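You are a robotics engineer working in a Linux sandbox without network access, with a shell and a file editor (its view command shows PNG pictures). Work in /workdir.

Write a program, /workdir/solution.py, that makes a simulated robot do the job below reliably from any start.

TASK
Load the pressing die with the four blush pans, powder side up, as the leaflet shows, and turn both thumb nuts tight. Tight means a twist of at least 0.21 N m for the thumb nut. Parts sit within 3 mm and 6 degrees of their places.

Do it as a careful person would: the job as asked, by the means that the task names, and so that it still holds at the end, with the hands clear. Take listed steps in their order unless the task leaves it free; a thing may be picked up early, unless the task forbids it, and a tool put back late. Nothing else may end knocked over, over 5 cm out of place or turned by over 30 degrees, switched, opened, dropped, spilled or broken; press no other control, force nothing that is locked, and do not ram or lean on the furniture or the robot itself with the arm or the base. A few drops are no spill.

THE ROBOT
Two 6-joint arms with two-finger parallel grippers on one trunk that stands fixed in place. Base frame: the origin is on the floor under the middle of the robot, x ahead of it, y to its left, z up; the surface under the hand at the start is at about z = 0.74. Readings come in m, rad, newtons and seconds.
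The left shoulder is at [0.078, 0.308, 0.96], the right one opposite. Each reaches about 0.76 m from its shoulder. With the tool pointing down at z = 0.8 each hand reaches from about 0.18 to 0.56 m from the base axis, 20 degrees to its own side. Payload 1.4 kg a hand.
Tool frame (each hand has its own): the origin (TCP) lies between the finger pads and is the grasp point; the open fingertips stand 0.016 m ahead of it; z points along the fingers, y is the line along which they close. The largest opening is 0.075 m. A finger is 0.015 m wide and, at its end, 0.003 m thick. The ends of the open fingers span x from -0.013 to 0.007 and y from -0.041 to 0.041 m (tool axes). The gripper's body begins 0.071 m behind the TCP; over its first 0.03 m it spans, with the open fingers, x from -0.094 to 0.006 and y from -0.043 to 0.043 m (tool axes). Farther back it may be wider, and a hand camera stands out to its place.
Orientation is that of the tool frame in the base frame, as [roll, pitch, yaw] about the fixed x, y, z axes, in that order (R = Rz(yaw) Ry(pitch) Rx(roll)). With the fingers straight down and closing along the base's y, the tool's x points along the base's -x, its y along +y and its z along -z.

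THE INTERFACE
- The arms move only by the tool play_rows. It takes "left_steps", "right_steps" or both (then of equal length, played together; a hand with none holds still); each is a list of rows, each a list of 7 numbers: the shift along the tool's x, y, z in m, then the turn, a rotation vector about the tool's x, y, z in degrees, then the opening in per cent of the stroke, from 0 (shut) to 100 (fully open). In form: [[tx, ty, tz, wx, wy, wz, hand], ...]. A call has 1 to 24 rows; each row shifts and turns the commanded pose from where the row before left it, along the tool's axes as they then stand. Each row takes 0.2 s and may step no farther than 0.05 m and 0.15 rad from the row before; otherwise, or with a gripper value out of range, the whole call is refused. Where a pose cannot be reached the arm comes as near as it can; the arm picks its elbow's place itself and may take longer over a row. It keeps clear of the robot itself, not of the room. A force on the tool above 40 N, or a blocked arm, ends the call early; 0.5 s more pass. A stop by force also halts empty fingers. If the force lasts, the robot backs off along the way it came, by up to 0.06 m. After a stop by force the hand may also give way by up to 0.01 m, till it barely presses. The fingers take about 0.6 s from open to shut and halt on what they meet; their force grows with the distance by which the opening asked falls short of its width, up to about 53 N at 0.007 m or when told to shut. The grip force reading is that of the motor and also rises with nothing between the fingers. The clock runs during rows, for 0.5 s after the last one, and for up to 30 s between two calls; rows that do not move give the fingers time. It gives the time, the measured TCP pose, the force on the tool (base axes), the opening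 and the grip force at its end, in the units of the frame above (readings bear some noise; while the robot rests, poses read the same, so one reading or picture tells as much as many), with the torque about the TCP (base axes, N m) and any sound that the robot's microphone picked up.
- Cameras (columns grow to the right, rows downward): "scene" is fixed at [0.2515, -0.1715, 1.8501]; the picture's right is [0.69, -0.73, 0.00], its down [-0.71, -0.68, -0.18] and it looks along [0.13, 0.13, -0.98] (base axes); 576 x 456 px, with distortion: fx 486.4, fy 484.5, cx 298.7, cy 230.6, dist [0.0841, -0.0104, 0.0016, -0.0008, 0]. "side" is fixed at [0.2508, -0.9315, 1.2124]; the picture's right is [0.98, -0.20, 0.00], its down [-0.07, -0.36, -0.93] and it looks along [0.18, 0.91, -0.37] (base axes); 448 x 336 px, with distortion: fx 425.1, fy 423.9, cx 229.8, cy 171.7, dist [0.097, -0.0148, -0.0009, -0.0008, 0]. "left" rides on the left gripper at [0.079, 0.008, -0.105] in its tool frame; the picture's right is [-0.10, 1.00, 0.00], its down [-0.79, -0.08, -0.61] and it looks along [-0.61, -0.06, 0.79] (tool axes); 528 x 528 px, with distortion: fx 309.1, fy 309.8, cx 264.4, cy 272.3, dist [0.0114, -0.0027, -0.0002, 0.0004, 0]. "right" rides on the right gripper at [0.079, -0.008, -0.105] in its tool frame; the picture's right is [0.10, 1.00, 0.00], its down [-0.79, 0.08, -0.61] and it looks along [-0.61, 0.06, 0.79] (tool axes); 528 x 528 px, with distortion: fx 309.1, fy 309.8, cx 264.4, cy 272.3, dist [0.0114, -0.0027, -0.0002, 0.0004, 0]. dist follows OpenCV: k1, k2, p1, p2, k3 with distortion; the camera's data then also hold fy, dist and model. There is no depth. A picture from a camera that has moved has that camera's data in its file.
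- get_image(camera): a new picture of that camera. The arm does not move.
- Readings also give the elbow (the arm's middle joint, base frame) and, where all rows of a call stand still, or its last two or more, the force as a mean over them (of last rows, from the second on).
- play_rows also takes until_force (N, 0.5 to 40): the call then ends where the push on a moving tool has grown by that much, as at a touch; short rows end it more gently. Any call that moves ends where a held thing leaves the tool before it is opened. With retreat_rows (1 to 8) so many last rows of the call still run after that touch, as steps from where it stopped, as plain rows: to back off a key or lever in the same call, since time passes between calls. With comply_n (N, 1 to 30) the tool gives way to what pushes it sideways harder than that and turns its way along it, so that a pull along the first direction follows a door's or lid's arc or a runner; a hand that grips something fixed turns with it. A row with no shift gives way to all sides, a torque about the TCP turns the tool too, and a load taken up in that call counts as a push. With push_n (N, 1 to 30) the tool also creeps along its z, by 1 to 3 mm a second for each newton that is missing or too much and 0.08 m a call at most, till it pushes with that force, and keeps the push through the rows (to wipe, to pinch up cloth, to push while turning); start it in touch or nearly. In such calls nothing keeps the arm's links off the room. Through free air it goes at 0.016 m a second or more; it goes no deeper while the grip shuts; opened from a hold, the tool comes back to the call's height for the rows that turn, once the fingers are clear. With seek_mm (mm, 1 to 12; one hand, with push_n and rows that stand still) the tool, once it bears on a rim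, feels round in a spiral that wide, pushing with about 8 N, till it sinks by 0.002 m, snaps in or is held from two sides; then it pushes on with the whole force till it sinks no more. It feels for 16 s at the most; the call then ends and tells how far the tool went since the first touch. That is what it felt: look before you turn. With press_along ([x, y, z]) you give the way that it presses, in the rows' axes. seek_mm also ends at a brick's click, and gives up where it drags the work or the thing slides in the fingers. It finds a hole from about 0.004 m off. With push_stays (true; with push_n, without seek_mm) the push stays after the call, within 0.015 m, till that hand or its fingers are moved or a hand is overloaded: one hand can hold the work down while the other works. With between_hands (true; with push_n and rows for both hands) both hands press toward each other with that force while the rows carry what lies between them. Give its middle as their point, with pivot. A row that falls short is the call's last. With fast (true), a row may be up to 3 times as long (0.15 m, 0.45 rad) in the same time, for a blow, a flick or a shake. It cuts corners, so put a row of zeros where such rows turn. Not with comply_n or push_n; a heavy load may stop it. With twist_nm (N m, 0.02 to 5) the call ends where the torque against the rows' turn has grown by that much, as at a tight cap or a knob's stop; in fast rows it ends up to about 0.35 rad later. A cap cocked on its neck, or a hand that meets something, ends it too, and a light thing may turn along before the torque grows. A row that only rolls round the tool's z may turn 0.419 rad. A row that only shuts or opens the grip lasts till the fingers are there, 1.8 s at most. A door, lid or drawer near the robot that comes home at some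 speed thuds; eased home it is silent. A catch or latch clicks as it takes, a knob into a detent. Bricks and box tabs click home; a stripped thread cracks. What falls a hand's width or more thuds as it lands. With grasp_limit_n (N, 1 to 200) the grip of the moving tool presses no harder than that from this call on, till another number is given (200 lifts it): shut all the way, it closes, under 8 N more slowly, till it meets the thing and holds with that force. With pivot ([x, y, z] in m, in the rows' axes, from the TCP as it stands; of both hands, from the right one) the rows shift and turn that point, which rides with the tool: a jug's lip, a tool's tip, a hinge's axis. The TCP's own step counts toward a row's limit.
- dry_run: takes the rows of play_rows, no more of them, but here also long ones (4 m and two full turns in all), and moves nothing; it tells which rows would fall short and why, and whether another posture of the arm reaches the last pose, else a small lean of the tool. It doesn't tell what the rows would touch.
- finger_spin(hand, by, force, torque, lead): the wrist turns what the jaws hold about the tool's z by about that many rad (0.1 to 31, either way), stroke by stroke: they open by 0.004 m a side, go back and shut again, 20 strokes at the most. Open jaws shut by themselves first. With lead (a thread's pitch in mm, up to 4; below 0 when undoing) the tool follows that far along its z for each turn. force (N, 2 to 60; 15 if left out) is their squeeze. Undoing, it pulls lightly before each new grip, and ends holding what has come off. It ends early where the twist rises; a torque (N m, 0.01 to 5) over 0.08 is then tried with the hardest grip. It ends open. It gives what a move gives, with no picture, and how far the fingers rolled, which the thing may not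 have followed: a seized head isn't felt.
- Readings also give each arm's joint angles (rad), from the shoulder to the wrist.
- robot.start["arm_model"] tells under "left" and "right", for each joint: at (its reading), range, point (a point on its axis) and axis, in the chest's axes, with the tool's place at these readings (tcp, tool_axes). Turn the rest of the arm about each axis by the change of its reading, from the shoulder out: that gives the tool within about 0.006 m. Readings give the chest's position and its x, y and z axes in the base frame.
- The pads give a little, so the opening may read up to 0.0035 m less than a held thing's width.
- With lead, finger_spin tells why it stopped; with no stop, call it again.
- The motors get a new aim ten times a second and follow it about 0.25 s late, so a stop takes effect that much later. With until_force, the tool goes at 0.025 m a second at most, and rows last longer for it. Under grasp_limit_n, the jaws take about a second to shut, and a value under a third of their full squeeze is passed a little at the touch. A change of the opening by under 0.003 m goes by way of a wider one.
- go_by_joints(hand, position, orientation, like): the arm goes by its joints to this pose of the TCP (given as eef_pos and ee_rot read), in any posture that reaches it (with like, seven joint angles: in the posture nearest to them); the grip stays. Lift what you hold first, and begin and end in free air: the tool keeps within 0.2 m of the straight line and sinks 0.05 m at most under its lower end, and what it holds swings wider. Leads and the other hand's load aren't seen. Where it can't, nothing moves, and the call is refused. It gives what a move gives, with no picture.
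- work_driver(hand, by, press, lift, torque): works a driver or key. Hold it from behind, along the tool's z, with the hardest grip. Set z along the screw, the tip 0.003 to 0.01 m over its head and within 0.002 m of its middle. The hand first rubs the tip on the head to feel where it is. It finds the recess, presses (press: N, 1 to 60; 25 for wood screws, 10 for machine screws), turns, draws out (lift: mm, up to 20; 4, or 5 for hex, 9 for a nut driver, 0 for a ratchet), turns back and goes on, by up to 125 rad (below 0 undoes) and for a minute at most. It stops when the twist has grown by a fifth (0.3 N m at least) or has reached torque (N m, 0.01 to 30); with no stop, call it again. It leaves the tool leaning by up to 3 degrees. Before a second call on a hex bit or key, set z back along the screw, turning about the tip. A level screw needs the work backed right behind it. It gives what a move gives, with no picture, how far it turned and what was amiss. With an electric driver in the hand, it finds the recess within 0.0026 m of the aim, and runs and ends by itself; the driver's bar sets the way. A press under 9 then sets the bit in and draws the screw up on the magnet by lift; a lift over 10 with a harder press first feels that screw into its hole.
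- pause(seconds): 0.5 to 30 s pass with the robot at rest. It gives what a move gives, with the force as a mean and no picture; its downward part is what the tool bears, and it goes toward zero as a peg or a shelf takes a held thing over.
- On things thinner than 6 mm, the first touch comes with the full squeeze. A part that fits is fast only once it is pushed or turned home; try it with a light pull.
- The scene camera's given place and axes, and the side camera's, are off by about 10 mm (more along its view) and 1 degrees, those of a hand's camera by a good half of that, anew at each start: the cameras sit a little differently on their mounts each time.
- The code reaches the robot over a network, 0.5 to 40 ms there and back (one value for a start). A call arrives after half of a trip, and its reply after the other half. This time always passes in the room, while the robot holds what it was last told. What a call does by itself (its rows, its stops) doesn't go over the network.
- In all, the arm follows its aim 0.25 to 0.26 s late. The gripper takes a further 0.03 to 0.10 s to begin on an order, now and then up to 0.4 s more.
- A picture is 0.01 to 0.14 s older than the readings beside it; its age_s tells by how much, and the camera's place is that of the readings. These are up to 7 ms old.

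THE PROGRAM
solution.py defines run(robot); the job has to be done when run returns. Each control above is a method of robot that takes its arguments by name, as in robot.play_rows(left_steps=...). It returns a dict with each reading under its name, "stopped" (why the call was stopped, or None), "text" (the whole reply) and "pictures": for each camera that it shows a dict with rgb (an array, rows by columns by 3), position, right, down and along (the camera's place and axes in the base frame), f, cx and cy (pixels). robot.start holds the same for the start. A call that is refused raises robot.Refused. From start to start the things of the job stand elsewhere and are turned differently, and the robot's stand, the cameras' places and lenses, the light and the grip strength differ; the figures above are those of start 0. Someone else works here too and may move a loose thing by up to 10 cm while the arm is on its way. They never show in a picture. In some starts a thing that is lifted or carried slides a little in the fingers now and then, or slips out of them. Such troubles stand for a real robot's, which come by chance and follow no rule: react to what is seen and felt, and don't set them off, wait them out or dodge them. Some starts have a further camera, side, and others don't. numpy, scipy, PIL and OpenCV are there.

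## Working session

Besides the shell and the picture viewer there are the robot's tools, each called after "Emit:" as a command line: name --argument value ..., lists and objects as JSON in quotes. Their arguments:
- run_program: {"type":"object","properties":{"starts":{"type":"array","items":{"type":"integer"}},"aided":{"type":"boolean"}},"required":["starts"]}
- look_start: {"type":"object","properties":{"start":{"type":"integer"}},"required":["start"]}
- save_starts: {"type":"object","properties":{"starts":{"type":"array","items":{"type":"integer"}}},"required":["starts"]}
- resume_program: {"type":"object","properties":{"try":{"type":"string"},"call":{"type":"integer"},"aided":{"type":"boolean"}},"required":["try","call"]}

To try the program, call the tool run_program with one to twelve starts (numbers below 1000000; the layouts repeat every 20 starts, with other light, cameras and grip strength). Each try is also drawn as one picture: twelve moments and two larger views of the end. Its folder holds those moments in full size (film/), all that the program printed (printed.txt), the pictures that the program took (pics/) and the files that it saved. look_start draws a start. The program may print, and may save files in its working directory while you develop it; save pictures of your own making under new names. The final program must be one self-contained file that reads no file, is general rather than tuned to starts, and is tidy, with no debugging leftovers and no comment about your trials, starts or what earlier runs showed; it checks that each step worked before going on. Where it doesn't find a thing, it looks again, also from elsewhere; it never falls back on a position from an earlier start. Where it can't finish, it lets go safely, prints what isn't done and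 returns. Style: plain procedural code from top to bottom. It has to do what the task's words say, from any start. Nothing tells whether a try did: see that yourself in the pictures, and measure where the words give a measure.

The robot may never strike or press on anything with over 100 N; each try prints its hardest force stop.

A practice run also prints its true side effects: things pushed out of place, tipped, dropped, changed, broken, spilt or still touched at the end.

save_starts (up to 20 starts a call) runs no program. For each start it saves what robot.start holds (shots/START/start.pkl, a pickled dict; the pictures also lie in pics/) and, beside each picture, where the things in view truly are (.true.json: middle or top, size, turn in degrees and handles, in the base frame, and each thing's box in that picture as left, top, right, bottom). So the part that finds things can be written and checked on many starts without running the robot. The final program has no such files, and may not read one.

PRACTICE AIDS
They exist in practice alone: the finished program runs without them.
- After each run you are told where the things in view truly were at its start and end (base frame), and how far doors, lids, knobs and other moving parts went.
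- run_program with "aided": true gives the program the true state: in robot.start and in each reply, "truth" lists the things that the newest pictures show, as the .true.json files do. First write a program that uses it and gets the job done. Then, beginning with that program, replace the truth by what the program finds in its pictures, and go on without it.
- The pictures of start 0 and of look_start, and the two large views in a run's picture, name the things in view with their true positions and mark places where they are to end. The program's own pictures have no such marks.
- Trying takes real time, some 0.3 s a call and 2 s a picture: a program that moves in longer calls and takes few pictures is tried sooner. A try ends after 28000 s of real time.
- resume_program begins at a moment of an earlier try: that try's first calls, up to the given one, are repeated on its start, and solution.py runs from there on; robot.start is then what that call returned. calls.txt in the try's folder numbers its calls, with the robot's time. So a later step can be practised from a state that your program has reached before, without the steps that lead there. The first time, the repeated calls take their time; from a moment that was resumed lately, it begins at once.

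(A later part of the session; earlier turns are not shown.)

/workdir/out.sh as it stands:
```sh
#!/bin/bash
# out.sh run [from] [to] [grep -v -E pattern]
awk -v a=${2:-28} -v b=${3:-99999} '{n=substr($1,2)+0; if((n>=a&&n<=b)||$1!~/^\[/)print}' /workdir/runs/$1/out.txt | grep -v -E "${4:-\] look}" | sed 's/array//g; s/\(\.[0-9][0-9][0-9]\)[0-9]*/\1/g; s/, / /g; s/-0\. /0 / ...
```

```bash
cd /workdir && cp -r src tmp/src_bak31; for r in 109 112 115 116 119 104; do python3 ev.py 031_start$r | sed 's/ok; //g' | cut -c1-1700; done; ls runs/031_start109 runs/031_start109/film | tr '\n' ' '
```

```text
031_start109 28 nepl; 60 blpa; 62 blpa; 81 blpa; 103 blpa; 126 blpa; 151 gupl; 163 realign 194 > 174 [ 1.1 -.2 -.8 5.3 .1]; 167 realign 209 > 198 [ -.2 -.2 -3 -3.6 -1.3]; 183 brpu; 208 brpu; 228 pick punch R [.715 -.188 .757] h2 l44 b0 cost 7.0; 233 review punch .78 [723.2 -189.1 752.5] [-  1.] .25; 233 search punch [.708 -.189 .752 ]; 235 found punch 1.36 [712 -190 753.] [  1.]; 235 brpu; 239 review punch .88 [709.7 -186.7 752.2] [- - 1.] .25; 239 pick punch R [.71 -.187 .752] h25 l44 b0 cost 3.5; 253 load off 1.3 share .32 .920 [3.2 .4 4 16.9 .8 28.5] gap 32.0; 257 load off 1.7 share .46 .859 [1.6 .3 2.2 18.9 11.8 18.4] gap 32.0; 269 brpu; 294 pick bar L [.65 .094 .765] h-90 l24 b21 cost 4.3; 310 realign 121 > 114 [ -1.9 - 3.4 4.2 .7]; 324 seated? bar 2.7 .79 .85; 326 thco; 350 thco; 379 thnu; 382 review nut -.11 [364.6 169.3 748.5] [ - 1.] .16; 382 found nut 1.11 [331 260 749.] [- - 1.]; 384 thnu; 483 thnu; 613 stopped 7 L hand: the torque grew by the amount asked; the comma; 615 tightened .26 .4; 660 tightened .19 .7; 687 tightened .37 .6; 704 tightened .41 .6; 719 tightened .38 .5; 723 The die is loaded; the nuts held .41 and .38 N m.
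031_start112 28 nepl; 42 realign 252 > 199 [.1 .5 -1.2 17.7 30.9 -14.1]; 65 blpa; 67 review pan -.09 [480.9 -85.2 757 ] [  1.] .14; 67 found pan 1.79 [506 -138 757.] [ - 1.]; 71 blpa; 94 blpa; 117 blpa; 131 load off 2.6 share .35 .975 [1.9 -7.3 -1.8 13.7 -353.9 -32.1] ga; 131 put down [.299 -.038 .747] [.037 .169 .984] h77 l26 b-1; 133 put down [.686 -.216 .759] [.322 -.003 .946] h6 l18 b2; 141 blpa; 162 blpa; 188 pick guide L [.55 .22 .767] h0 l24 b8 cost 3.5; 216 realign 203 > 183 [ -.3 -.3 -23.9 -13.6 -4.5]; 225 brpu; 227 brpu; 251 brpu; 277 brpu; 298 pick punch R [.623 -.307 .755] h93 l5 b-15 cost 9.9; 310 put down [.359 -.039 .756] [-.754 -.656  ] h41 l12 b0; 316 pick punch R [.361 -.042 .756] h42 l49 b0 cost 7.4; 328 put down [.299 -.079 .753 ] [  1.] h-77 l-41 b0; 334 brpu; 360 pick bar L [.651 .041 .765] h-78 l36 b22 cost 6.4; 372 realign 118 > 6 [-.3 2.3 -.6 -.8 14.6 -40.8]; 388 thco; 409 thco; 434 thnu; 524 thnu; 657 stopped 6 R hand: the torque grew by the amount asked; the comma; 663 tightened .21 -.1; 709 tightened .53 -.0; 735 tightened .38 .2; 746 tightened .57 -.3; 759 tightened .54 .2; 764 The die is loaded; the nuts held .57 and .54 N m.
031_start115 32 nepl; 47 realign 288 > 249 [.3 - -.4 6 -71.6 -1.5]; 68 blpa; 92 blpa; 113 blpa; 148 put down [.355 .042 .745 ] [  1.] h49 l41 b0; 154 blpa; 157 review collar -.18 [354.9 116.2 745 ] [  1.] .0; 173 blpa; 213 put down [.356 .063 .745 ] [  1.] h-39 l41 b-2; 219 blpa; 221 found collar 1.32 [355 167 745.] [- - 1.]; 237 gupl; 268 brpu; 296 brpu; 317 brpu; 341 brpu; 366 pick bar L [.646 .147 .765] h-90 l24 b21 cost 3.4; 377 realign 126 > 115 [-.6 -1.3 .4 2.9 31.8 -1.2]; 395 thco; 419 pick collar R [.68 -.022 .757] h24 l52 b0 cost 6.1; 433 load off 1.4 share .31 .620 [-.9 -5.5 -2.2 -30.1 38.2 34.7] gap ; 435 put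 down [.357 .064 .746] [.109 .134 .984] h50 l44 b0; 442 thco; 471 thnu; 563 thnu; 691 tightened .19 -.6; 721 stopped 14 L hand: the torque grew by the amount asked; the comm; 723 tightened .45 1.3; 742 tightened .4 -.5; 752 tightened .37 1.0; 764 tightened .42 -.4; 768 The die is loaded; the nuts held .37 and .42 N m.
031_start116 28 nepl; 43 realign 269 > 204 [.2  -.3 -1.5 -68.2 -3.5]; 63 blpa; 83 blpa; 95 load off .7 share .04 .952 [  -.1 -.1 .1 -.2] gap 30.8; 97 load off .9 share .06 .952 [ -  - -1 .1] gap 30.8; 99 load off 1.5 share .07 .952 [-3.7 .4 -.8 35.4 -8.7 62.7] gap 30.; 107 blpa; 127 pick pan L [.401 -.221 .756] h-134 l-3 b32 cost 3.6; 151 gupl; 181 brpu; 202 brpu; 224 brpu; 251 pick punch R [.648 -.124 .765] h17 l36 b0 cost 3.1; 272 pick bar L [.652 .091 .765] h-90 l30 b21 cost 4.6; 305 thco; 329 thco; 331 review collar -.18 [324.1 9.3 745 ] [  1.] .0; 331 search collar [.314 .017 .752 ]; 335 found collar 1.05 [409 300 757.] [-  1.]; 335 thco; 360 thnu; 448 thnu; 451 review nut .94 [520.6 -249.5 749.5] [-  1.] .25; 587 stopped 2 R hand: the torque grew by the amount asked; the comma; 591 tightened .29 -.2; 628 stopped 5 L hand: the torque grew by the amount asked; the comma; 630 tightened .54 .3; 650 tightened .37 -.1; 660 tightened .46 .6; 670 tightened .4 .0; 674 The die is loaded; the nuts held .46 and .40 N m.
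031_start119 28 nepl; 42 realign 246 > 232 [-.6 -.4 .1 1.2 -14.4 -2.2]; 61 realign 241 > 229 [.4 .3 -.1 -1 14.6 4 ]; 65 realign 247 > 224 [-1 -.1 -.2 2.5 -7.9 -1.4]; 67 realign 233 > 220 [.9 .7  -4.6 8.8 10.4]; 67 low 0 4 [-.1 -.1 47.2]; 69 realign 253 > 221 [-.8 -.1 .1 .2 -14 - ]; 79 low 1 4 [1.2 .1 66.2]; 89 low 2 4 [.7 .3 66.7]; 91 realign 255 > 241 [.1 1.1 -.1 -4.8 3.5 14.8]; 99 low 3 4 [2.4 .2 67.7]; 122 realign 241 > 231 [.2 -.7 -.1 1.2 7.1 -4.8]; 124 realign 242 > 225 [-1  -.1  -12.8 -5.2]; 126 low 4 4 [.7 .2 46.5]; 128 realign 252 > 239 [.2 -.1 .1 .3 -.8 -1.1]; 150 blpa; 173 blpa; 194 blpa; 221 pick pan R [.463 -.242 .757] h8 l18 b0 cost 3.8; 232 stopped 15 R hand: the held thing L the tool; the commanded pose; 232 The pan slipped from the fingers.; 232 search pan [.356 -.006 .752 ]; 234 found pan 1.4 [376 -43 745.] [- - 1.]; 234 blpa; 253 gupl; 265 realign 200 > 184 [- 1.3 - -1.6 5.4 -.2]; 284 brpu; 317 brpu; 330 stopped 7 R hand: the held thing L the tool; the commanded pose ; 330 The punch slipped from the fingers.; 330 search punch [.525 -.175 .752 ]; 332 found punch 1.69 [501 -215 765.] [  1.]; 332 brpu; 359 brpu; 384 brpu; 411 pick bar L [.651 .04 .765] h-90 l36 b22 cost 5.2; 425 realign 117 > 48 [-.3 .5 -.7 -.4 16.5 2 ]; 443 pick collar L [.407 -.219 .758] h-47 l36 b0 cost 3.1; 468 pick collar R [.41 -.221 .75 ] h85 l16 b-14 cost 3.3; 472 review collar -.19 [414.8 -222.3 747.8] [-.22 .27 .94] .0; 472 search collar [.409 -.221 .752 ]; 476 found collar 1.14 [390 193 750.] [1 - .01]; 476 pick collar R [.39 .193 .75 ] h90 l42 b0 cost 10.2; 479 review collar .85 [390.3 190.5 750.3] [1 -.01 .01] .0; 482 gripped gap 22.8 of 10.0 off [.6 -2.7 9 ] [-2.4 -11.4 19.4];
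031_start104 28 nepl; 53 low 0 4 [.5 -.3 64.4]; 70 realign 216 > 198 [-1.2 -.1 -.1 .7 -7.9 -5.3]; 72 realign 217 > 205 [1.1 .2 .1 -1.6 7.5 10.3]; 91 low 1 4 [.2 -1 27.7]; 115 blpa; 137 blpa; 155 blpa; 167 load off 6.9 share .97 1.0 [-4 .6 .8 34.2 -10.7 39.1] gap 30.5; 178 blpa; 204 seated? pan 1.6 1.0 1.37; 204 pick guide L [.55 .113 .767] h0 l42 b8 cost 5.0; 217 realign 156 > 91 [.1 .3 -1.2 -5.9 -82.6 -2 ]; 220 put down [.439 .075 .759] [  1.] h-91 l41 b3; 226 pick guide R [.441 .076 .759] h89 l24 b-8 cost 3.2; 266 brpu; 288 brpu; 310 brpu; 334 brpu; 359 pick bar R [.651 -.066 .765] h90 l30 b-22 cost 4.0; 373 realign 118 > 109 [-.2 -.4 .2 -2.7 28.9 -.2]; 393 thco; 415 thco; 437 thnu; 521 thnu; 642 stopped 19 R hand: the torque grew by the amount asked; the comm; 644 tightened .2 .1; 689 stopped 6 L hand: the torque grew by the amount asked; the comma; 691 tightened .23 .2; 712 tightened .38 .1; 723 tightened .54 -.5; 735 tightened .38 .1; 739 The die is loaded; the nuts held .54 and .38 N m.
runs/031_start109: calls.txt film film.png log.pkl out.txt pics printed.txt solution.py  runs/031_start109/film: 00_0s.png 01_44s.png 02_97s.png 03_137s.png 04_195s.png 05_273s.png 06_425s.png 07_592s.png 08_737s.png 09_862s.png 10_1072s.png 11_1247s.png 
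```

```bash
cd /workdir && python3 ev.py 031_start119 443 | sed 's/ok; //g' | cut -c330-1900; echo; ./out.sh 031_start115 113 150 'look|found' | sed 's/ gap.*//' | cut -c1-90; ./out.sh 031_start119 443 468 'look|found' | sed 's/ gap [0-9.]*$//' | cut -c1-90
```

```text
0.2; 479 review collar .85 [390.3 190.5 750.3] [1 -.01 .01] .0; 482 gripped gap 22.8 of 10.0 off [.6 -2.7 9 ] [-2.4 -11.4 19.4]; 485 review collar .69 [392.7 185.8 749.8] [.99 .14  ] .0; 485 search collar [.390 .190 .752 ]; 489 found collar 1.14 [390 191 750.] [1 .01 .01]; 489 pick collar L [.39 .191 .75 ] h1 l-11 b0 cost 9.9; 503 put down [.360 .001 .75 ] [.256 .966  ] h75 l-12 b0; 509 pick collar L [.36 -.001 .75 ] h-105 l42 b0 cost 8.2; 512 review collar .83 [359.8 -.6 749.9] [.26 .97  ] .0; 523 put down [.360 .001 .746] [.122 .123 .984] h-135 l-38 b0; 529 thco; 553 thnu; 556 review nut .91 [455 67.4 760.7] [- - 1.] .25; 639 thnu; 794 tightened .61 .1; 817 stopped 23 L hand: the torque grew by the amount asked; the comm; 819 tightened .74 .2; 831 tightened .48 .1; 845 tightened .45 -.2; 857 tightened .54 .1; 862 The die is loaded; the nuts held .45 and .54 N m.

[113] seated? blush pan .8 .9 1.37
[113] pick blush pan right [.641 -.076 .757] h21 l42 b0 cost 2.9
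[116] review blush pan 1.53 [639 -75.1 756.4] [0 0 1] .25
[116] review brass punch 1.56 [629.1 -159.4 764.3] [0 0 1] .25
[123] gripped
[126] load off 4.1 share .69 .870 [-3.5 .5 1.5 -.8 -5.7 6.9]
[128] load off .6 share .92 .960 [.2 -.2 -.3 1.7 2.9 -3.9]
[130] load off .5 share .99 .993 [0 0 -.1 .3 -2.3 -.4]
[130] line [-.7 .2 9.7] .0
[132] load off .6 share .91 .969 [-.3 .1 .3 -.4 .5 .4]
[132] low 0 1 [1 1.5 5.2] lag [.5 1.1 3 ] [-1 0 1]
[134] load off .2 share .95 .917 [.1 0 -.2 0 -.7 .1]
[134] line [-.9 -.2 7.1] .0
[135] low 1 0 [.2 1.5 4.2] lag [.2 1.5 2.1] [-3 -1 2]
[137] load off .7 share .94 .969 [-.1 0 .1 -.1 -.3 -.1]
[137] low 1 1 [.9 1.4 5.2] lag [.4 1.6 3.3] [0 0 1]
[139] load off .5 share .92 .935 [-.1 0 .1 .6 -2.2 -.5]
[139] low 1 2 [3.1 2.4 5.3] lag [1.8 2.8 2.9] [1 1 2]
[141] load off .2 share 1.00 .985 [.1 0 -.1 .3 -1.1 -.2]
[141] line [.2 -.6 9.7] .0
[143] load off .5 share .88 .968 [-.1 0 .2 -.4 .5 .3]
[143] low 2 1 [1.1 .6 5.3] lag [.7 .5 2.6] [0 0 1]
[145] load off .2 share .97 .992 [-.2 .1 .3 .1 .6 -.1]
[145] low 2 2 [2.5 2.8 5.2] lag [1.6 2.7 2.7] [-2 -2 1]
[148] load off .5 share .95 .932 [.2 -.1 -.1 .3 -1.1 -.3]
[148] put down [.355 .042 .745 ] [0 0 1] h49 l41 b0
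[443] seated? pressure bar 1.4 .91 1.22
[443] pick thrust collar left [.407 -.219 .758] h-47 l36 b0 cost 3.1
[445] review thrust collar 1.22 [407.9 -218.5 757 ] [0 0 1] .0
[445] review thumb nut 1.57 [353.2 -229.7 748.6] [0 0 1] .25
[452] gripped gap 17.5 of 20.0 off [.1 -.7 -.3] [-.6 .55 .1 ]
[455] load off 2.5 share .93 .735 [-1.6 -.2 .2 -1.5 49.4 1.3]
[457] load off 1.4 share .99 .986 [.4 .2 -.6 .9 -30.7 -1.1]
[459] load off .4 share .95 .937 [.1 0 -.1 .1 -5.9 0 ]
[459] line [.6 -.4 24.6] .01
[460] low 0 0 [-.4 -.7 17.2] lag [-.4 -.8 1.5] [-1 1 0]
[461] low 0 0 [-.5 -.2 14.1] lag [-.5 -.2 .9] [0 0 1]
[462] low 0 0 [-.2 .1 8.3] lag [-.2 .1 1.2] [0 0 0]
[463] low 0 0 [-.1 0 2.6] lag [-.1 0 1.3] [0 0 0]
[464] low 0 0 [.1 -.2 .9] lag [.2 -.2 1.9] [-3 0 2]
[468] seated? thrust collar 1.3 .87 .92
[468] pick thrust collar right [.41 -.221 .75 ] h85 l16 b-14 cost 3.3
```

```bash
cd /workdir && ./out.sh 031_start115 165 237 'look|found|load|review' | sed 's/ gap.*//' | cut -c1-70; ./out.sh 031_start104 40 112 'look|found|review|load' | sed 's/ gap.*//' | cut -c1-70
```

```text
[168] line [.7 -.4 12.3] .0
[169] low 0 0 [.2 -.2 2.9] lag [.3 -.1 1 ] [1 0 3]
[173] seated? blush pan .6 .96 1.38
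[173] pick blush pan left [.539 -.142 .757] h-42 l42 b0 cost 2.2
[181] gripped
[188] line [-1 -1.4 10.8] .0
[190] line [1.4 -.9 9.9] .01
[192] line [-.6 -.3 9.1] .0
[194] low 0 1 [.9 -.7 5.9] lag [1 -.8 3.3] [-1 1 2]
[196] low 0 2 [2.5 -1.7 5.7] lag [1.8 -1.9 2.8] [-2 1 4]
[198] line [.2 -.4 9 ] .0
[200] low 1 1 [.6 -.6 5.8] lag [.2 -.6 3 ] [-1 1 5]
[202] low 1 2 [1.2 -1.3 5.8] lag [1.4 -.9 3.4] [-2 0 1]
[204] low 1 3 [2.4 -1.7 5.8] lag [2.1 -1.8 3.3] [-1 0 0]
[206] line [-.9 -.3 9.1] .0
[208] low 2 1 [-.9 0 5.9] lag [-.7 -.3 2.3] [0 0 0]
[210] low 2 2 [2.1 -1.9 5.8] lag [1.6 -1.5 2.7] [-1 0 2]
[213] put down [.356 .063 .745 ] [0 0 1] h-39 l41 b-2
[219] pick blush pan left [.357 .064 .745] h-38 l18 b0 cost .9
[225] gripped
[232] line [.1 -.6 11.8] .01
[233] low 0 0 [.1 -.5 2.8] lag [.1 -.5 .8] [-1 1 0]
[237] seated? blush pan 1.3 .9 1.44
[237] pick guide plate left [.545 .325 .765] h0 l18 b0 cost 1.6
[45] line [-.4 .7 70 ] .01
[47] low 0 1 [.1 -.5 66.7] lag [0 -.5 2.3] [0 -1 0]
[49] low 0 2 [.2 -.2 65.6] lag [-.1 -.4 2.2] [-1 1 0]
[51] low 0 3 [.3 -.3 65 ] lag [.6 -.4 2.2] [-2 3 -1]
[53] low 0 4 [.5 -.3 64.4] lag [.2 -.1 2.5] [-1 1 -1]
[55] line [-.1 -.8 71.8] .0
[56] low 1 0 [-.2 -.5 65.5] lag [-.2 -.5 1.8] [1 -1 0]
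[57] low 1 0 [-.2 -.8 62.9] lag [-.2 -.8 1.4] [1 1 0]
[59] low 1 1 [0 -.6 62.8] lag [-.1 -.5 3.2] [0 0 -1]
[60] low 1 0 [.3 -.5 61.9] lag [.2 -.4 2.1] [1 -1 -1]
[62] low 1 1 [-.1 -.6 57.7] lag [-.2 -.7 2.3] [-2 2 0]
[63] low 1 0 [.3 -1.1 56.5] lag [.2 -1 1.8] [-1 0 -1]
[65] low 1 1 [0 -.6 52.3] lag [0 -.8 3 ] [2 -1 0]
[67] low 1 2 [.6 -.9 52.1] lag [0 -1.1 3.2] [-1 1 0]
[68] low 1 0 [.1 -1.3 50.7] lag [-.1 -1.3 1.7] [-3 3 0]
[70] realign 216 > 198 [-1.2 -.1 -.1 .7 -7.9 -5.3]
[70] low 1 1 [1 -.6 46.1] lag [-.2 -.5 2.3] [0 0 0]
[72] realign 217 > 205 [1.1 .2 .1 -1.6 7.5 10.3]
[72] low 1 2 [-.7 -.7 45.3] lag [.5 -1.1 2.6] [0 2 -1]
[73] low 1 0 [-.5 -.8 44 ] lag [-.7 -.9 1.8] [0 2 -1]
[75] low 1 1 [-.3 -.8 40.7] lag [-.7 -.7 3.3] [0 1 0]
[77] low 1 2 [-.1 -.6 40 ] lag [-.2 -.4 2.6] [-1 1 -1]
[78] low 1 0 [-.2 -1.2 39.1] lag [-.4 -1.2 2.2] [-1 1 -1]
[80] low 1 1 [-.2 -.8 35.1] lag [-.9 -1.1 3 ] [0 1 0]
[82] low 1 2 [.5 -1 34.2] lag [.2 -1.2 2.2] [-1 2 0]
[83] low 1 0 [-.3 -.5 31.9] lag [-.5 -.5 .8] [0 0 -1]
[85] low 1 1 [-.1 -.9 28 ] lag [-.6 -.8 3.2] [1 1 0]
[87] low 1 2 [.1 -1.1 28.1] lag [-.2 -1.3 3.2] [0 2 0]
[89] low 1 3 [.2 -1 28.3] lag [0 -.8 3.4] [-2 2 -1]
[91] low 1 4 [.2 -1 27.7] lag [-.3 -1.1 2.7] [1 0 0]
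[93] line [-1.8 -.2 70.3] .01
[95] line [-1.4 -2.1 76 ] .01
[97] line [-2.6 -1.5 71.8] .0
[99] line [-1.2 -.8 72.5] .01
[100] low 2 0 [-.2 -.7 64.2] lag [-.2 -.8 .5] [1 0 -1]
[101] low 2 0 [-.1 -.5 60.7] lag [0 -.6 .5] [0 0 -1]
[102] low 2 0 [-.4 -.8 54.4] lag [-.3 -.9 .6] [1 0 0]
[103] low 2 0 [-.6 -.8 47.6] lag [-.5 -.9 .2] [-1 1 1]
[104] low 2 0 [-.4 -.4 41.4] lag [-.3 -.5 .8] [0 0 -1]
[105] low 2 0 [.6 -.4 35 ] lag [.6 -.5 .6] [1 -2 -1]
[106] low 2 0 [-.2 .2 28.5] lag [-.1 .1 .5] [0 0 0]
[107] low 2 0 [-.1 -.3 22.1] lag [0 -.4 .6] [1 -2 0]
[108] low 2 0 [-.2 -.7 15.1] lag [-.2 -.9 0 ] [0 0 -1]
[109] low 2 0 [-.2 -.8 8.3] lag [-.1 -1 .1] [0 0 -1]
[110] low 2 0 [.1 -1 1.9] lag [.1 -1.1 .6] [1 -2 1]
[111] low 2 0 [-.5 -1.3 .7] lag [-.5 -1.4 1.7] [-3 2 3]
```

```bash
cd /workdir && wc -l src/*.py && cat build.sh && cat src/70_insert.py
```

```text
   133 src/00_kin.py
    37 src/10_cam.py
    94 src/20_shapes.py
   111 src/25_parts.py
   226 src/30_belief.py
   173 src/40_edges.py
   390 src/45_search.py
   155 src/50_motion.py
   119 src/55_look.py
   223 src/60_grasp.py
   137 src/65_handle.py
   142 src/70_insert.py
   201 src/75_nuts.py
   144 src/80_run.py
  2285 total
#!/bin/bash
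cd /workdir; cat src/*.py exp/dbg.py "$@" exp/log.py > solution.py; python3 -m py_compile solution.py
# ---------------------------------------------------------------- seating a part
# A seat is a dict: the kind of part, its pose "T" in the die's axes, and the "thing" that sits there, if any.
# "entry" is how far above the seat the part meets the rim that guides it, "release" how far above it the fingers open.

STACK = [("nest plate", (0.0,), 0.025, 0.0677, 0.0005), ("blush pan", POCKETS, 0.027, 0.006, 0.0027),
         ("guide plate", (0.0,), 0.035, 0.0617, 0.0), ("brass punch", POCKETS, 0.045, 0.01, 0.0005),
         ("pressure bar", (0.0,), 0.064, 0.0317, 0.0), ("thrust collar", POSTS, 0.075, 0.0197, 0.0005),
         ("thumb nut", POSTS, 0.0885, 0.0102, 0.0072)]


def new_seats():
    return [{"kind": kind, "T": pose([0, y, z]), "entry": entry, "release": release, "thing": None, "twist": 0.0}
            for kind, ys, z, entry, release in STACK for y in ys[::-1]]


def seat_pose(world, seat):
    return place(world["die"]) @ seat["T"]


def tool_over(world, hand, seat, lift):
    """The tool pose that holds the load this far above its seat."""
    return shifted(seat_pose(world, seat), lift * UP) @ inverse(world[hand]["load"]["T"])


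def off_seat(world, thing, seat):
    """How far a thing lies from its seat, in the die's axes, and its tilt."""
    T = inverse(place(world["die"])) @ place(thing)
    return T[:3, 3] - seat["T"][:3, 3], np.arccos(np.clip(T[2, 2], -1, 1))


def pressing(arm):
    """How far the tool's aim lies below it."""
    return arm["read"][2, 3] - arm["aim"][2, 3]


def rub(world, hand, T, radius, yaw):
    """Aim the tool at T by way of small circles, and of turns to and fro about the upright, pressing now more and now less."""
    path = []
    for k in range(1, 24):
        size = min(k / 14, (23 - k) / 4, 1)
        step = size * np.array([radius * np.cos(k), radius * np.sin(k), 0.0012 * (1 + np.sin(1.7 * k))])
        path.append(readings_for(world[hand], pose(T[:3, 3] + step, turn(UP * size * yaw * np.sin(0.62 * k)) @ T[:3, :3]))[0])
    return play(world, hand, path)


def line_up(world, hand, seat):
    """Hold the load just over the rim that guides it; False if it is lost, or can't be brought there."""
    for _ in range(4):
        if not holding(world, hand):
            return False
        T = tool_over(world, hand, seat, seat["entry"] + 0.004)
        if readings_for(world[hand], T)[1] < -0.005 or apart(world[hand]["T"], T)[1] > 0.3:
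            return False
        float_to(world, hand, T, 0.003)
        if not see_load(world, hand):
            return False
        miss, tilt = off_seat(world, world[hand]["load"], seat)
        print(" line", mm(miss), round(tilt, 2))  #dbg
        if np.hypot(*miss[:2]) < 0.001 and tilt < 0.05:
            break
    return np.hypot(*miss[:2]) < 0.004 and tilt < 0.12


def lower(world, hand, seat):
    """Lower the load onto its seat, rubbing it in where it bears on a rim; False if it won't go."""
    arm, entry = world[hand], seat["entry"]
    for attempt in range(3 if seat["kind"] in SMALL_PARTS else 7):
        if not line_up(world, hand, seat):
            return False
        height, stuck = entry, 0
        for _ in range(30):
            depth = 0.003 if stuck else 0.004 if height > entry - 0.005 else 0.007
            T = tool_over(world, hand, seat, max(min(height, entry + 0.001) - depth, seat["release"] - 0.0015))
            if rub(world, hand, T, 0.001 + 0.001 * stuck, 0.008 * stuck * (seat["kind"] in PLATES)) if stuck else glide(world, hand, T, 0.002):
                break
            stuck = stuck + 1 if pressing(arm) > 0.0022 else 0
            if (stuck or not holding(world, hand)) and not see_load(world, hand):
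                return False
            *aside, height = off_seat(world, arm["load"], seat)[0]
            print(" low", attempt, stuck, mm([*aside, height]), "lag", mm((arm["read"] - arm["aim"])[:3, 3]), arm["force"].round())  #dbg
            if height < seat["release"] + (np.clip(entry - seat["release"] - 0.006, 0.002, 0.005) if stuck else 0.0007):
                if np.hypot(*aside) < 0.004:
                    return True
                break
            if stuck > 3 or stuck and height > entry - 0.002 and np.hypot(*aside) > 0.0015 + 0.0005 * attempt:
                break
    return False


def withdraw(world, hand):
    T = world[hand]["T"]
    glide(world, hand, shifted(T, 0.012 * way_up(T)), 0.004)
    float_to(world, hand, hover(T))


def check_seat(world, shot, thing, seat):
    """Whether the picture shows the thing properly on its seat; then it is noted there."""
    T = seat_pose(world, seat)
    off, share = misfit(world, shot, thing, T, SLIDE[thing["kind"]])
    off *= np.linalg.norm(T[:3, 3] - place(shot["camera"])[:3, 3]) / shot["lens"][0]
    print("seated?", thing["kind"], mm(off), round(share, 2), round(likeness(world, shot, thing, T, 0.001), 2))  #dbg
    if shot["placed"] and share > 0.55 and off < 0.0016:
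        set_body(world, thing, T, [0.0004] * 3 + [0.003] * 3, world["die"])
        seat["thing"] = thing
    return seat["thing"] is thing


def insert(world, hand, seat):
    """Put the hand's load on its seat, and see that it sits there."""
    thing = world[hand]["load"]
    if not (travel(world, hand, tool_over(world, hand, seat, seat["entry"] + 0.014)) and see_load(world, hand) and lower(world, hand, seat)):
        return
    let_go(world, hand, 0.008)
    withdraw(world, hand)
    if not check_seat(world, look(world, hand, [thing]), thing, seat):
        shot = look_at(world, hand, place(thing)[:3, 3], [thing])
        if shot is not None and not check_seat(world, shot, thing, seat):
            loosen(world, thing, 4 * SLIDE[thing["kind"]])
            thing["known"] = find_again(world, shot, [thing], enough=0.6)


def put_down(world, hand):
    """Put the load down in a free place, or else back where it lay, to be gripped anew."""
    arm = world[hand]
    thing = arm["load"]
    thing["times put down"] += 1
    if room(world, apply(place(thing), SURFACE[thing["kind"]])) < 0.003:
        glide(world, hand, shifted(arm["T"], UP * np.clip(BOARD_TOP + POST_TOP + 0.015 - place(thing)[2, 3], 0.01, 0.08)), 0.004)
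    way = way_down(world, hand, thing, inverse(thing["T"]), arm["width"], open_places(world, thing)) if holding(world, hand) else None
    for goal in ([] if way is None else [way[1]]) + [arm["gripped"] @ thing["T"]]:
        if holding(world, hand) and travel(world, hand, hover(goal @ inverse(thing["T"]))) and see_load(world, hand):
            goal = max(goal, at_rest(world, thing, goal), key=lambda T: T[2, 3])
            T = goal @ inverse(thing["T"])
            print("put down", goal[:3, 3], goal[:3, 2], hl(T))  #dbg
            if apart(arm["T"], T)[1] < 0.2:
                glide(world, hand, shifted(T, 0.004 * UP), 0.005)
                settle(world, hand, shifted(T, 0.0005 * UP), 0.001, 2)
                let_go(world, hand)
                withdraw(world, hand)
                review(world, look(world, hand, [thing]), thing)
```

```bash
cd /workdir && cat src/80_run.py src/75_nuts.py
```

```text
# ---------------------------------------------------------------- the job

def loose_parts(world, kind):
    return [thing for thing in lying_about(world) if thing["kind"] == kind and thing["parent"] is None]


def open_seats(world, kind):
    return [seat for seat in world["seats"] if seat["kind"] == kind and seat["thing"] is None]


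def nearer_hand(point):
    return HANDS[int(point[1] < 0)]


def look_again(world, thing):
    """Look at a thing from nearby."""
    hand = nearer_hand(place(thing)[:3, 3])
    work_with(world, hand)
    shot = look_at(world, hand, place(thing)[:3, 3], [thing])
    if shot is not None and shot["placed"]:
        review(world, shot, thing)
        take_stock(world, shot)


def found_seated(world, shot, thing, seat):
    """Whether the picture shows that a missing part has landed on this seat; then it is noted there."""
    if seat["kind"] != "thumb nut":
        return likeness(world, shot, thing, seat_pose(world, seat), 0.001) > 0.7 and check_seat(world, shot, thing, seat)
    score, seat["lift"] = max((likeness(world, shot, thing, post_frame(world, seat, 0.002 * k), 0.001), 0.002 * k) for k in range(6))
    return score > 0.8 and thread_nut(world, shot["name"], thing, seat)


def search(world, thing):
    """Look for a missing part, till one of its kind is at hand: where it was last, then from above, on the die and all over the table."""
    last, die = np.append(place(thing)[:2, 3], BOARD_TOP), apply(place(world["die"]), [0, 0, 0.03])
    hands = (nearer_hand(last), other_hand(nearer_hand(last)))
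    views = [(hands[0], last), ("scene", None), (hands[0], die), (hands[1], die)] + [(hand, k) for hand in hands[::-1] for k in range(len(OUTLOOKS))]
    print("search", thing["kind"], last)  #dbg
    for name, where in views:
        if name == "scene":
            shot = look(world, name) if all(park(world, hand) for hand in HANDS) else None
        else:
            work_with(world, name)
            shot = look_over(world, name, where) if np.ndim(where) == 0 else look_at(world, name, where, distance=0.27)
        if shot is not None and shot["placed"]:
            if name in HANDS and any(found_seated(world, shot, thing, seat) for seat in open_seats(world, thing["kind"])):
                return True
            take_stock(world, shot)
            if loose_parts(world, thing["kind"]):
                return True
    return False


def bring(world, seat):
    """One attempt to fetch a part of the seat's kind and seat it, to put it where it can be gripped better, or to clear the way to it."""
    thing = min(loose_parts(world, seat["kind"]), key=lambda thing: thing["times given up"] - place(thing)[1, 3])
    for _ in range(4):
        grasp = approach(world, thing, seat if thing["kind"] == seat["kind"] else None)
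        if grasp is None or not grasp["in the way"]:
            break
        thing = grasp["in the way"][0]
        print("in the way", thing["kind"])  #dbg
    if grasp is None or grasp["in the way"]:
        if thing["known"]:
            thing["times given up"] += 1
            look_again(world, thing)
        return
    hand = grasp["hand"]
    for _ in range(2 if pick_up(world, thing, grasp) and thing["kind"] == seat["kind"] else 0):
        held = thing["T"]
        way = way_in(world, hand, thing, inverse(held), world[hand]["width"], seat_pose(world, seat), -0.002)
        if way is None:
            break
        seat["T"] = inverse(place(world["die"])) @ way[1]
        if seat["kind"] == "thumb nut":
            start_nut(world, hand, seat)
        else:
            insert(world, hand, seat)
        if not holding(world, hand) or apart(held, thing["T"])[1] < 0.1:
            break
    for _ in range(3):
        if holding(world, hand):
            put_down(world, hand)


def fill(world, kind):
    """Fill the seats of one kind; False if that can't be done."""
    for _ in range(10 + 4 * len(open_seats(world, kind))):
        missing = [thing for thing in world["things"] if thing["kind"] == kind and not thing["known"]]
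        if not open_seats(world, kind) or any(world[hand]["load"] is not None for hand in HANDS):
            break
        if missing and not search(world, min(missing, key=lambda thing: apart(place(thing), place(world["die"]))[0])):
            break
        if loose_parts(world, kind):
            bring(world, open_seats(world, kind)[0])
    return not open_seats(world, kind)


def clamp(world):
    """Tighten the nuts in turn. The first one to bear levers the bar's other end up, so it is eased till the second bears too."""
    near, far = world["seats"][-2:]
    tighten(world, far, SNUG, back_off=110 * DEG)
    tighten(world, near, SNUG)
    for seat in (far, near, far):
        tighten(world, seat, TIGHT)
    for seat in (near, far):
        if seat["twist"] < TIGHT:
            tighten(world, seat, TIGHT)


def load_die(world):
    for kind, *_ in STACK:
        if not fill(world, kind):
            return
    clamp(world)


def finish(world):
    """Put down what is still held, take the hands away and tell what isn't done."""
    for hand in HANDS:
        if holding(world, hand):
            put_down(world, hand)
    for hand in sorted(HANDS, key=lambda hand: hand != world["working"]):
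        park(world, hand)
    undone = [f"{len(open_seats(world, kind))} x {kind} not in place" for kind, *_ in STACK if open_seats(world, kind)]
    undone += ["a thumb nut isn't tight" for seat in world["seats"][-2:] if seat["thing"] is not None and seat["twist"] < 0.25]
    print("Not done: " + "; ".join(undone) if undone else "The die is loaded; the nuts held %.2f and %.2f N m." % tuple(seat["twist"] for seat in world["seats"][-2:]))


def run(robot):
    world = new_world(robot)
    world["seats"] = new_seats()
    for hand in HANDS:
        park(world, hand)
    take_stock(world, look(world, "scene"))
    for hand in HANDS[::-1]:
        work_with(world, hand)
        for k in range(len(OUTLOOKS)):
            shot = look_over(world, hand, k)
            if shot is not None:
                take_stock(world, shot)
    if world["die"]["known"]:
        load_die(world)
    finish(world)
# ---------------------------------------------------------------- the thumb nuts

PITCH, NUT_GAP, NEARLY_HOME = 0.00125, 0.048, 0.0018
SNUG, TIGHT = 0.17, 0.36


def round_post(T, yaw, G):
    """The tool pose of the grasp G on a nut at T, turned by this angle."""
    return T @ pose(R=turn(UP * yaw)) @ G


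def sweep_of(world, hand, nut, T, G, margin):
    """The widest range of turns about a post (first and last, clockwise) through which the hand can hold the grasp G on a nut at T."""
    best, first = (0.0, 0.0), None
    for yaw in np.arange(180, -181, -6) * DEG:
        P = round_post(T, yaw, G)
        if strain(world[hand], [P, shifted(P, 0.02 * UP)], margin) is None or grip_room(world, P, NUT_GAP, [nut]) < 0.003:
            first = None
        else:
            first = yaw if first is None else first
            best = max(best, (first, yaw), key=lambda ends: ends[0] - ends[1])
    excess = max(best[0] - best[1] - 140 * DEG, 0) / 2
    return best[0] - excess, best[1] + excess


def swing(world, hand, T, G, first, last, step=0.14, **options):
    """Take the tool round the post from one turn to another, ending gently."""
    yaws = np.linspace(first, last, int(abs(last - first) / step) + 2)
    yaws = [*yaws[1:-1], 0.3 * yaws[-2] + 0.7 * last, last]
    return play(world, hand, [readings_for(world[hand], round_post(T, yaw, G))[0] for yaw in yaws], **options)


def yaw_of(T, near):
    return near + wrap(np.arctan2(T[1, 0], T[0, 0]) - near)


def twist_on(world, hand, T):
    """The twist with which the hand turns the nut at T home."""
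    arm = world[hand]
    return world["reply"][hand + "_wrist_torque"][2] + np.cross(arm["T"][:3, 3] - T[:3, 3], arm["force"])[2]


def post_frame(world, seat, lift):
    return pose(seat_pose(world, seat)[:3, 3] + lift * UP)


def see_nut(world, hand, nut, seat, may_move=False):
    """Measure how far above its seat the nut is; False if the pictures don't show it square on its post."""
    for attempt, spread in enumerate((0.001, 0.002, 0.002)[:2 + may_move]):
        set_body(world, nut, post_frame(world, seat, seat["lift"]), [0.0002, 0.0002, spread, 0.003, 0.003, 0], world["die"])
        unsure = [world["pressure bar"]] * (seat["lift"] < NEARLY_HOME - 0.0003)
        shot = look(world, hand, unsure) if attempt < 2 else look_at(world, hand, place(nut)[:3, 3], unsure)
        if shot is not None and shot["placed"] and measure(world, shot, [nut], (6, 4, 2.5), 0.5):
            seat["lift"] = float(off_seat(world, nut, seat)[0][2])
            print(" nut", round(nut["match"], 2), mm(seat["lift"]))  #dbg
            return True
    print("no nut", nut.get("match"))  #dbg
    return False


def start_nut(world, hand, seat):
    """Set the held nut on its post with a first turn, and run it down."""
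    nut = world[hand]["load"]
    spin = inverse(spun_toward(pose(), np.cross(nut["T"][1, :3], UP)))
    for margin in (0.012, 0.007, 0.003):
        first, last = sweep_of(world, hand, nut, post_frame(world, seat, 0.005), spin @ inverse(nut["T"]), margin)
        if first - last > 0.7:
            break
    if first > last:
        seat["T"][:3, :3] = place(world["die"])[:3, :3].T @ turn(UP * first) @ spin[:3, :3]
    if travel(world, hand, tool_over(world, hand, seat, seat["entry"] + 0.014)) and see_load(world, hand) and lower(world, hand, seat):
        seat["lift"] = float(off_seat(world, nut, seat)[0][2])
        if first > last:
            swing(world, hand, post_frame(world, seat, seat["lift"] - 0.002), spin @ inverse(nut["T"]), first, last, twist_nm=0.25)
        let_go(world, hand)
        withdraw(world, hand)
        thread_nut(world, hand, nut, seat)


def thread_nut(world, hand, nut, seat):
    """Run a nut that is thought to sit on its post down the thread; it counts as missing if that fails."""
    seat["thing"] = nut
    if not (see_nut(world, hand, nut, seat, may_move=True) and run_down(world, seat)):
        attach(world, nut, None)
        nut["known"], seat["thing"] = False, None
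    return nut["known"]


def straddle(world, seat):
    """Bring the open fingers of the hand that can turn it best round a nut; gives the hand, its grasp and its sweep, or None."""
    T, options = post_frame(world, seat, seat["lift"]), []
    for hand, lean in itertools.product(HANDS, np.arange(12, 49, 6) * DEG):
        G = round_grasp("thumb nut", 0.0, lean)
        first, last = sweep_of(world, hand, seat["thing"], T, G, 0.008)
        options.append((first - last - lean + 0.3 * (hand == world["working"]), hand, G, first, last))
    _, hand, G, first, last = max(options, key=lambda option: option[0])
    print("straddle", hand, hl(G), first / DEG, last / DEG)  #dbg
    set_opening(world, hand, NUT_GAP)
    if first - last < 0.3 or not work_with(world, hand) or not travel(world, hand, hover(round_post(T, first, G), 0.7)):
        return None
    come_down(world, hand, seat, G, first)
    return hand, G, first, last


def come_down(world, hand, seat, G, yaw):
    look(world, hand)
    float_to(world, hand, round_post(post_frame(world, seat, seat["lift"]), yaw, G), 0.005)


def grip_nut(world, hand, seat, G, yaw, squeeze):
    """Shut the fingers on a nut; where they miss it or ride on its top, they come down on it anew. False if they can't grip it."""
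    arm = world[hand]
    for _ in range(3):
        P = round_post(post_frame(world, seat, seat["lift"]), yaw, G)
        if apart(arm["T"], P)[0] < 0.006:
            open_to(world, hand, 0.0, grasp_limit_n=squeeze)
            if abs(arm["gap"] - 2 * HALF["thumb nut"][0]) < 0.005:
                return True
        print("nut missed", mm((arm["T"] - P)[:3, 3]), mm(arm["gap"]))  #dbg
        open_to(world, hand, NUT_GAP)
        float_to(world, hand, shifted(arm["T"], 0.015 * UP))
        float_to(world, hand, hover(P, 0.6))
        come_down(world, hand, seat, G, yaw)
    return False


def run_down(world, seat):
    """Turn a nut, with a light grip, till it is nearly home; False if it isn't seen to go down its thread."""
    hold = straddle(world, seat)
    if hold is None:
        return False
    hand, G, first, last = hold
    for _ in range(60):
        if not see_nut(world, hand, seat["thing"], seat) and seat["lift"] > 0.006 or seat["lift"] < NEARLY_HOME + 0.0002:
            break
        if not grip_nut(world, hand, seat, G, first, 20.0):
            break
        T, end = post_frame(world, seat, seat["lift"]), max(last, first - 2 * np.pi * (seat["lift"] - NEARLY_HOME) / PITCH)
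        if swing(world, hand, shifted(T, -0.001 * UP), G, first, end, twist_nm=0.25):
            # It binds: turn it back with the hand.
            glide(world, hand, round_post(T, first, G), 0.02)
            open_to(world, hand, NUT_GAP)
        else:
            seat["lift"] -= float(PITCH * (first - end) / (2 * np.pi))
            open_to(world, hand, NUT_GAP)
            swing(world, hand, T, G, end, first, hold=1)
        allow_for_lag(world[hand])
    withdraw(world, hand)
    return seat["lift"] < 0.004


def stroke(world, hand, seat, G, first, last, twist):
    """Turn the gripped nut, in small steps once it bears, till it holds against this twist; gives the turn at which the hand ends."""
    T, yaw, felt, free = post_frame(world, seat, seat["lift"]), first, 0.0, twist <= SNUG
    while yaw > last + 0.01 and seat["twist"] < twist:
        if free and yaw < first and felt < 0.11:
            free = not swing(world, hand, T, G, yaw, last, 0.06, twist_nm=0.25)
            yaw = last if free else yaw_of(world[hand]["T"] @ inverse(G), yaw)
        else:
            step = 0.04 if felt > 0.11 or yaw == first else 0.1
            swing(world, hand, T, G, yaw, yaw - step)
            yaw, free = yaw - step, free and felt < 0.11
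        felt, before = twist_on(world, hand, T), felt
        seat["twist"] = min(felt, before)
        print(" t %.2f" % felt)  #dbg
    return yaw


def tighten(world, seat, twist, back_off=0.0):
    """Turn a nut on till it holds against this twist, then back by an angle; notes the twist that it holds."""
    hold = straddle(world, seat)
    if hold is None:
        return
    hand, G, first, last = hold
    seat["twist"], yaw = 0.0, first
    for _ in range(int(18 / (first - last)) + 1):
        see_nut(world, hand, seat["thing"], seat)
        if not grip_nut(world, hand, seat, G, first, 200.0):
            break
        yaw = stroke(world, hand, seat, G, first, last, twist)
        if seat["twist"] >= twist:
            break
        open_to(world, hand, NUT_GAP)
        swing(world, hand, post_frame(world, seat, seat["lift"]), G, yaw, first, hold=1)
    print("tightened", round(seat["twist"], 2), mm(seat["lift"]))  #dbg
    if back_off and seat["twist"] >= twist:
        T, seat["twist"] = post_frame(world, seat, seat["lift"]), 0.0
        while back_off > 0.01:
            if yaw > first - 0.01:
                open_to(world, hand, NUT_GAP)
                swing(world, hand, T, G, first, last, hold=1)
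                if not grip_nut(world, hand, seat, G, last, 200.0):
                    break
                yaw = last
            step = min(back_off, first - yaw)
            swing(world, hand, T, G, yaw, yaw + step)
            yaw, back_off = yaw + step, back_off - step
    open_to(world, hand, NUT_GAP)
    withdraw(world, hand)
```

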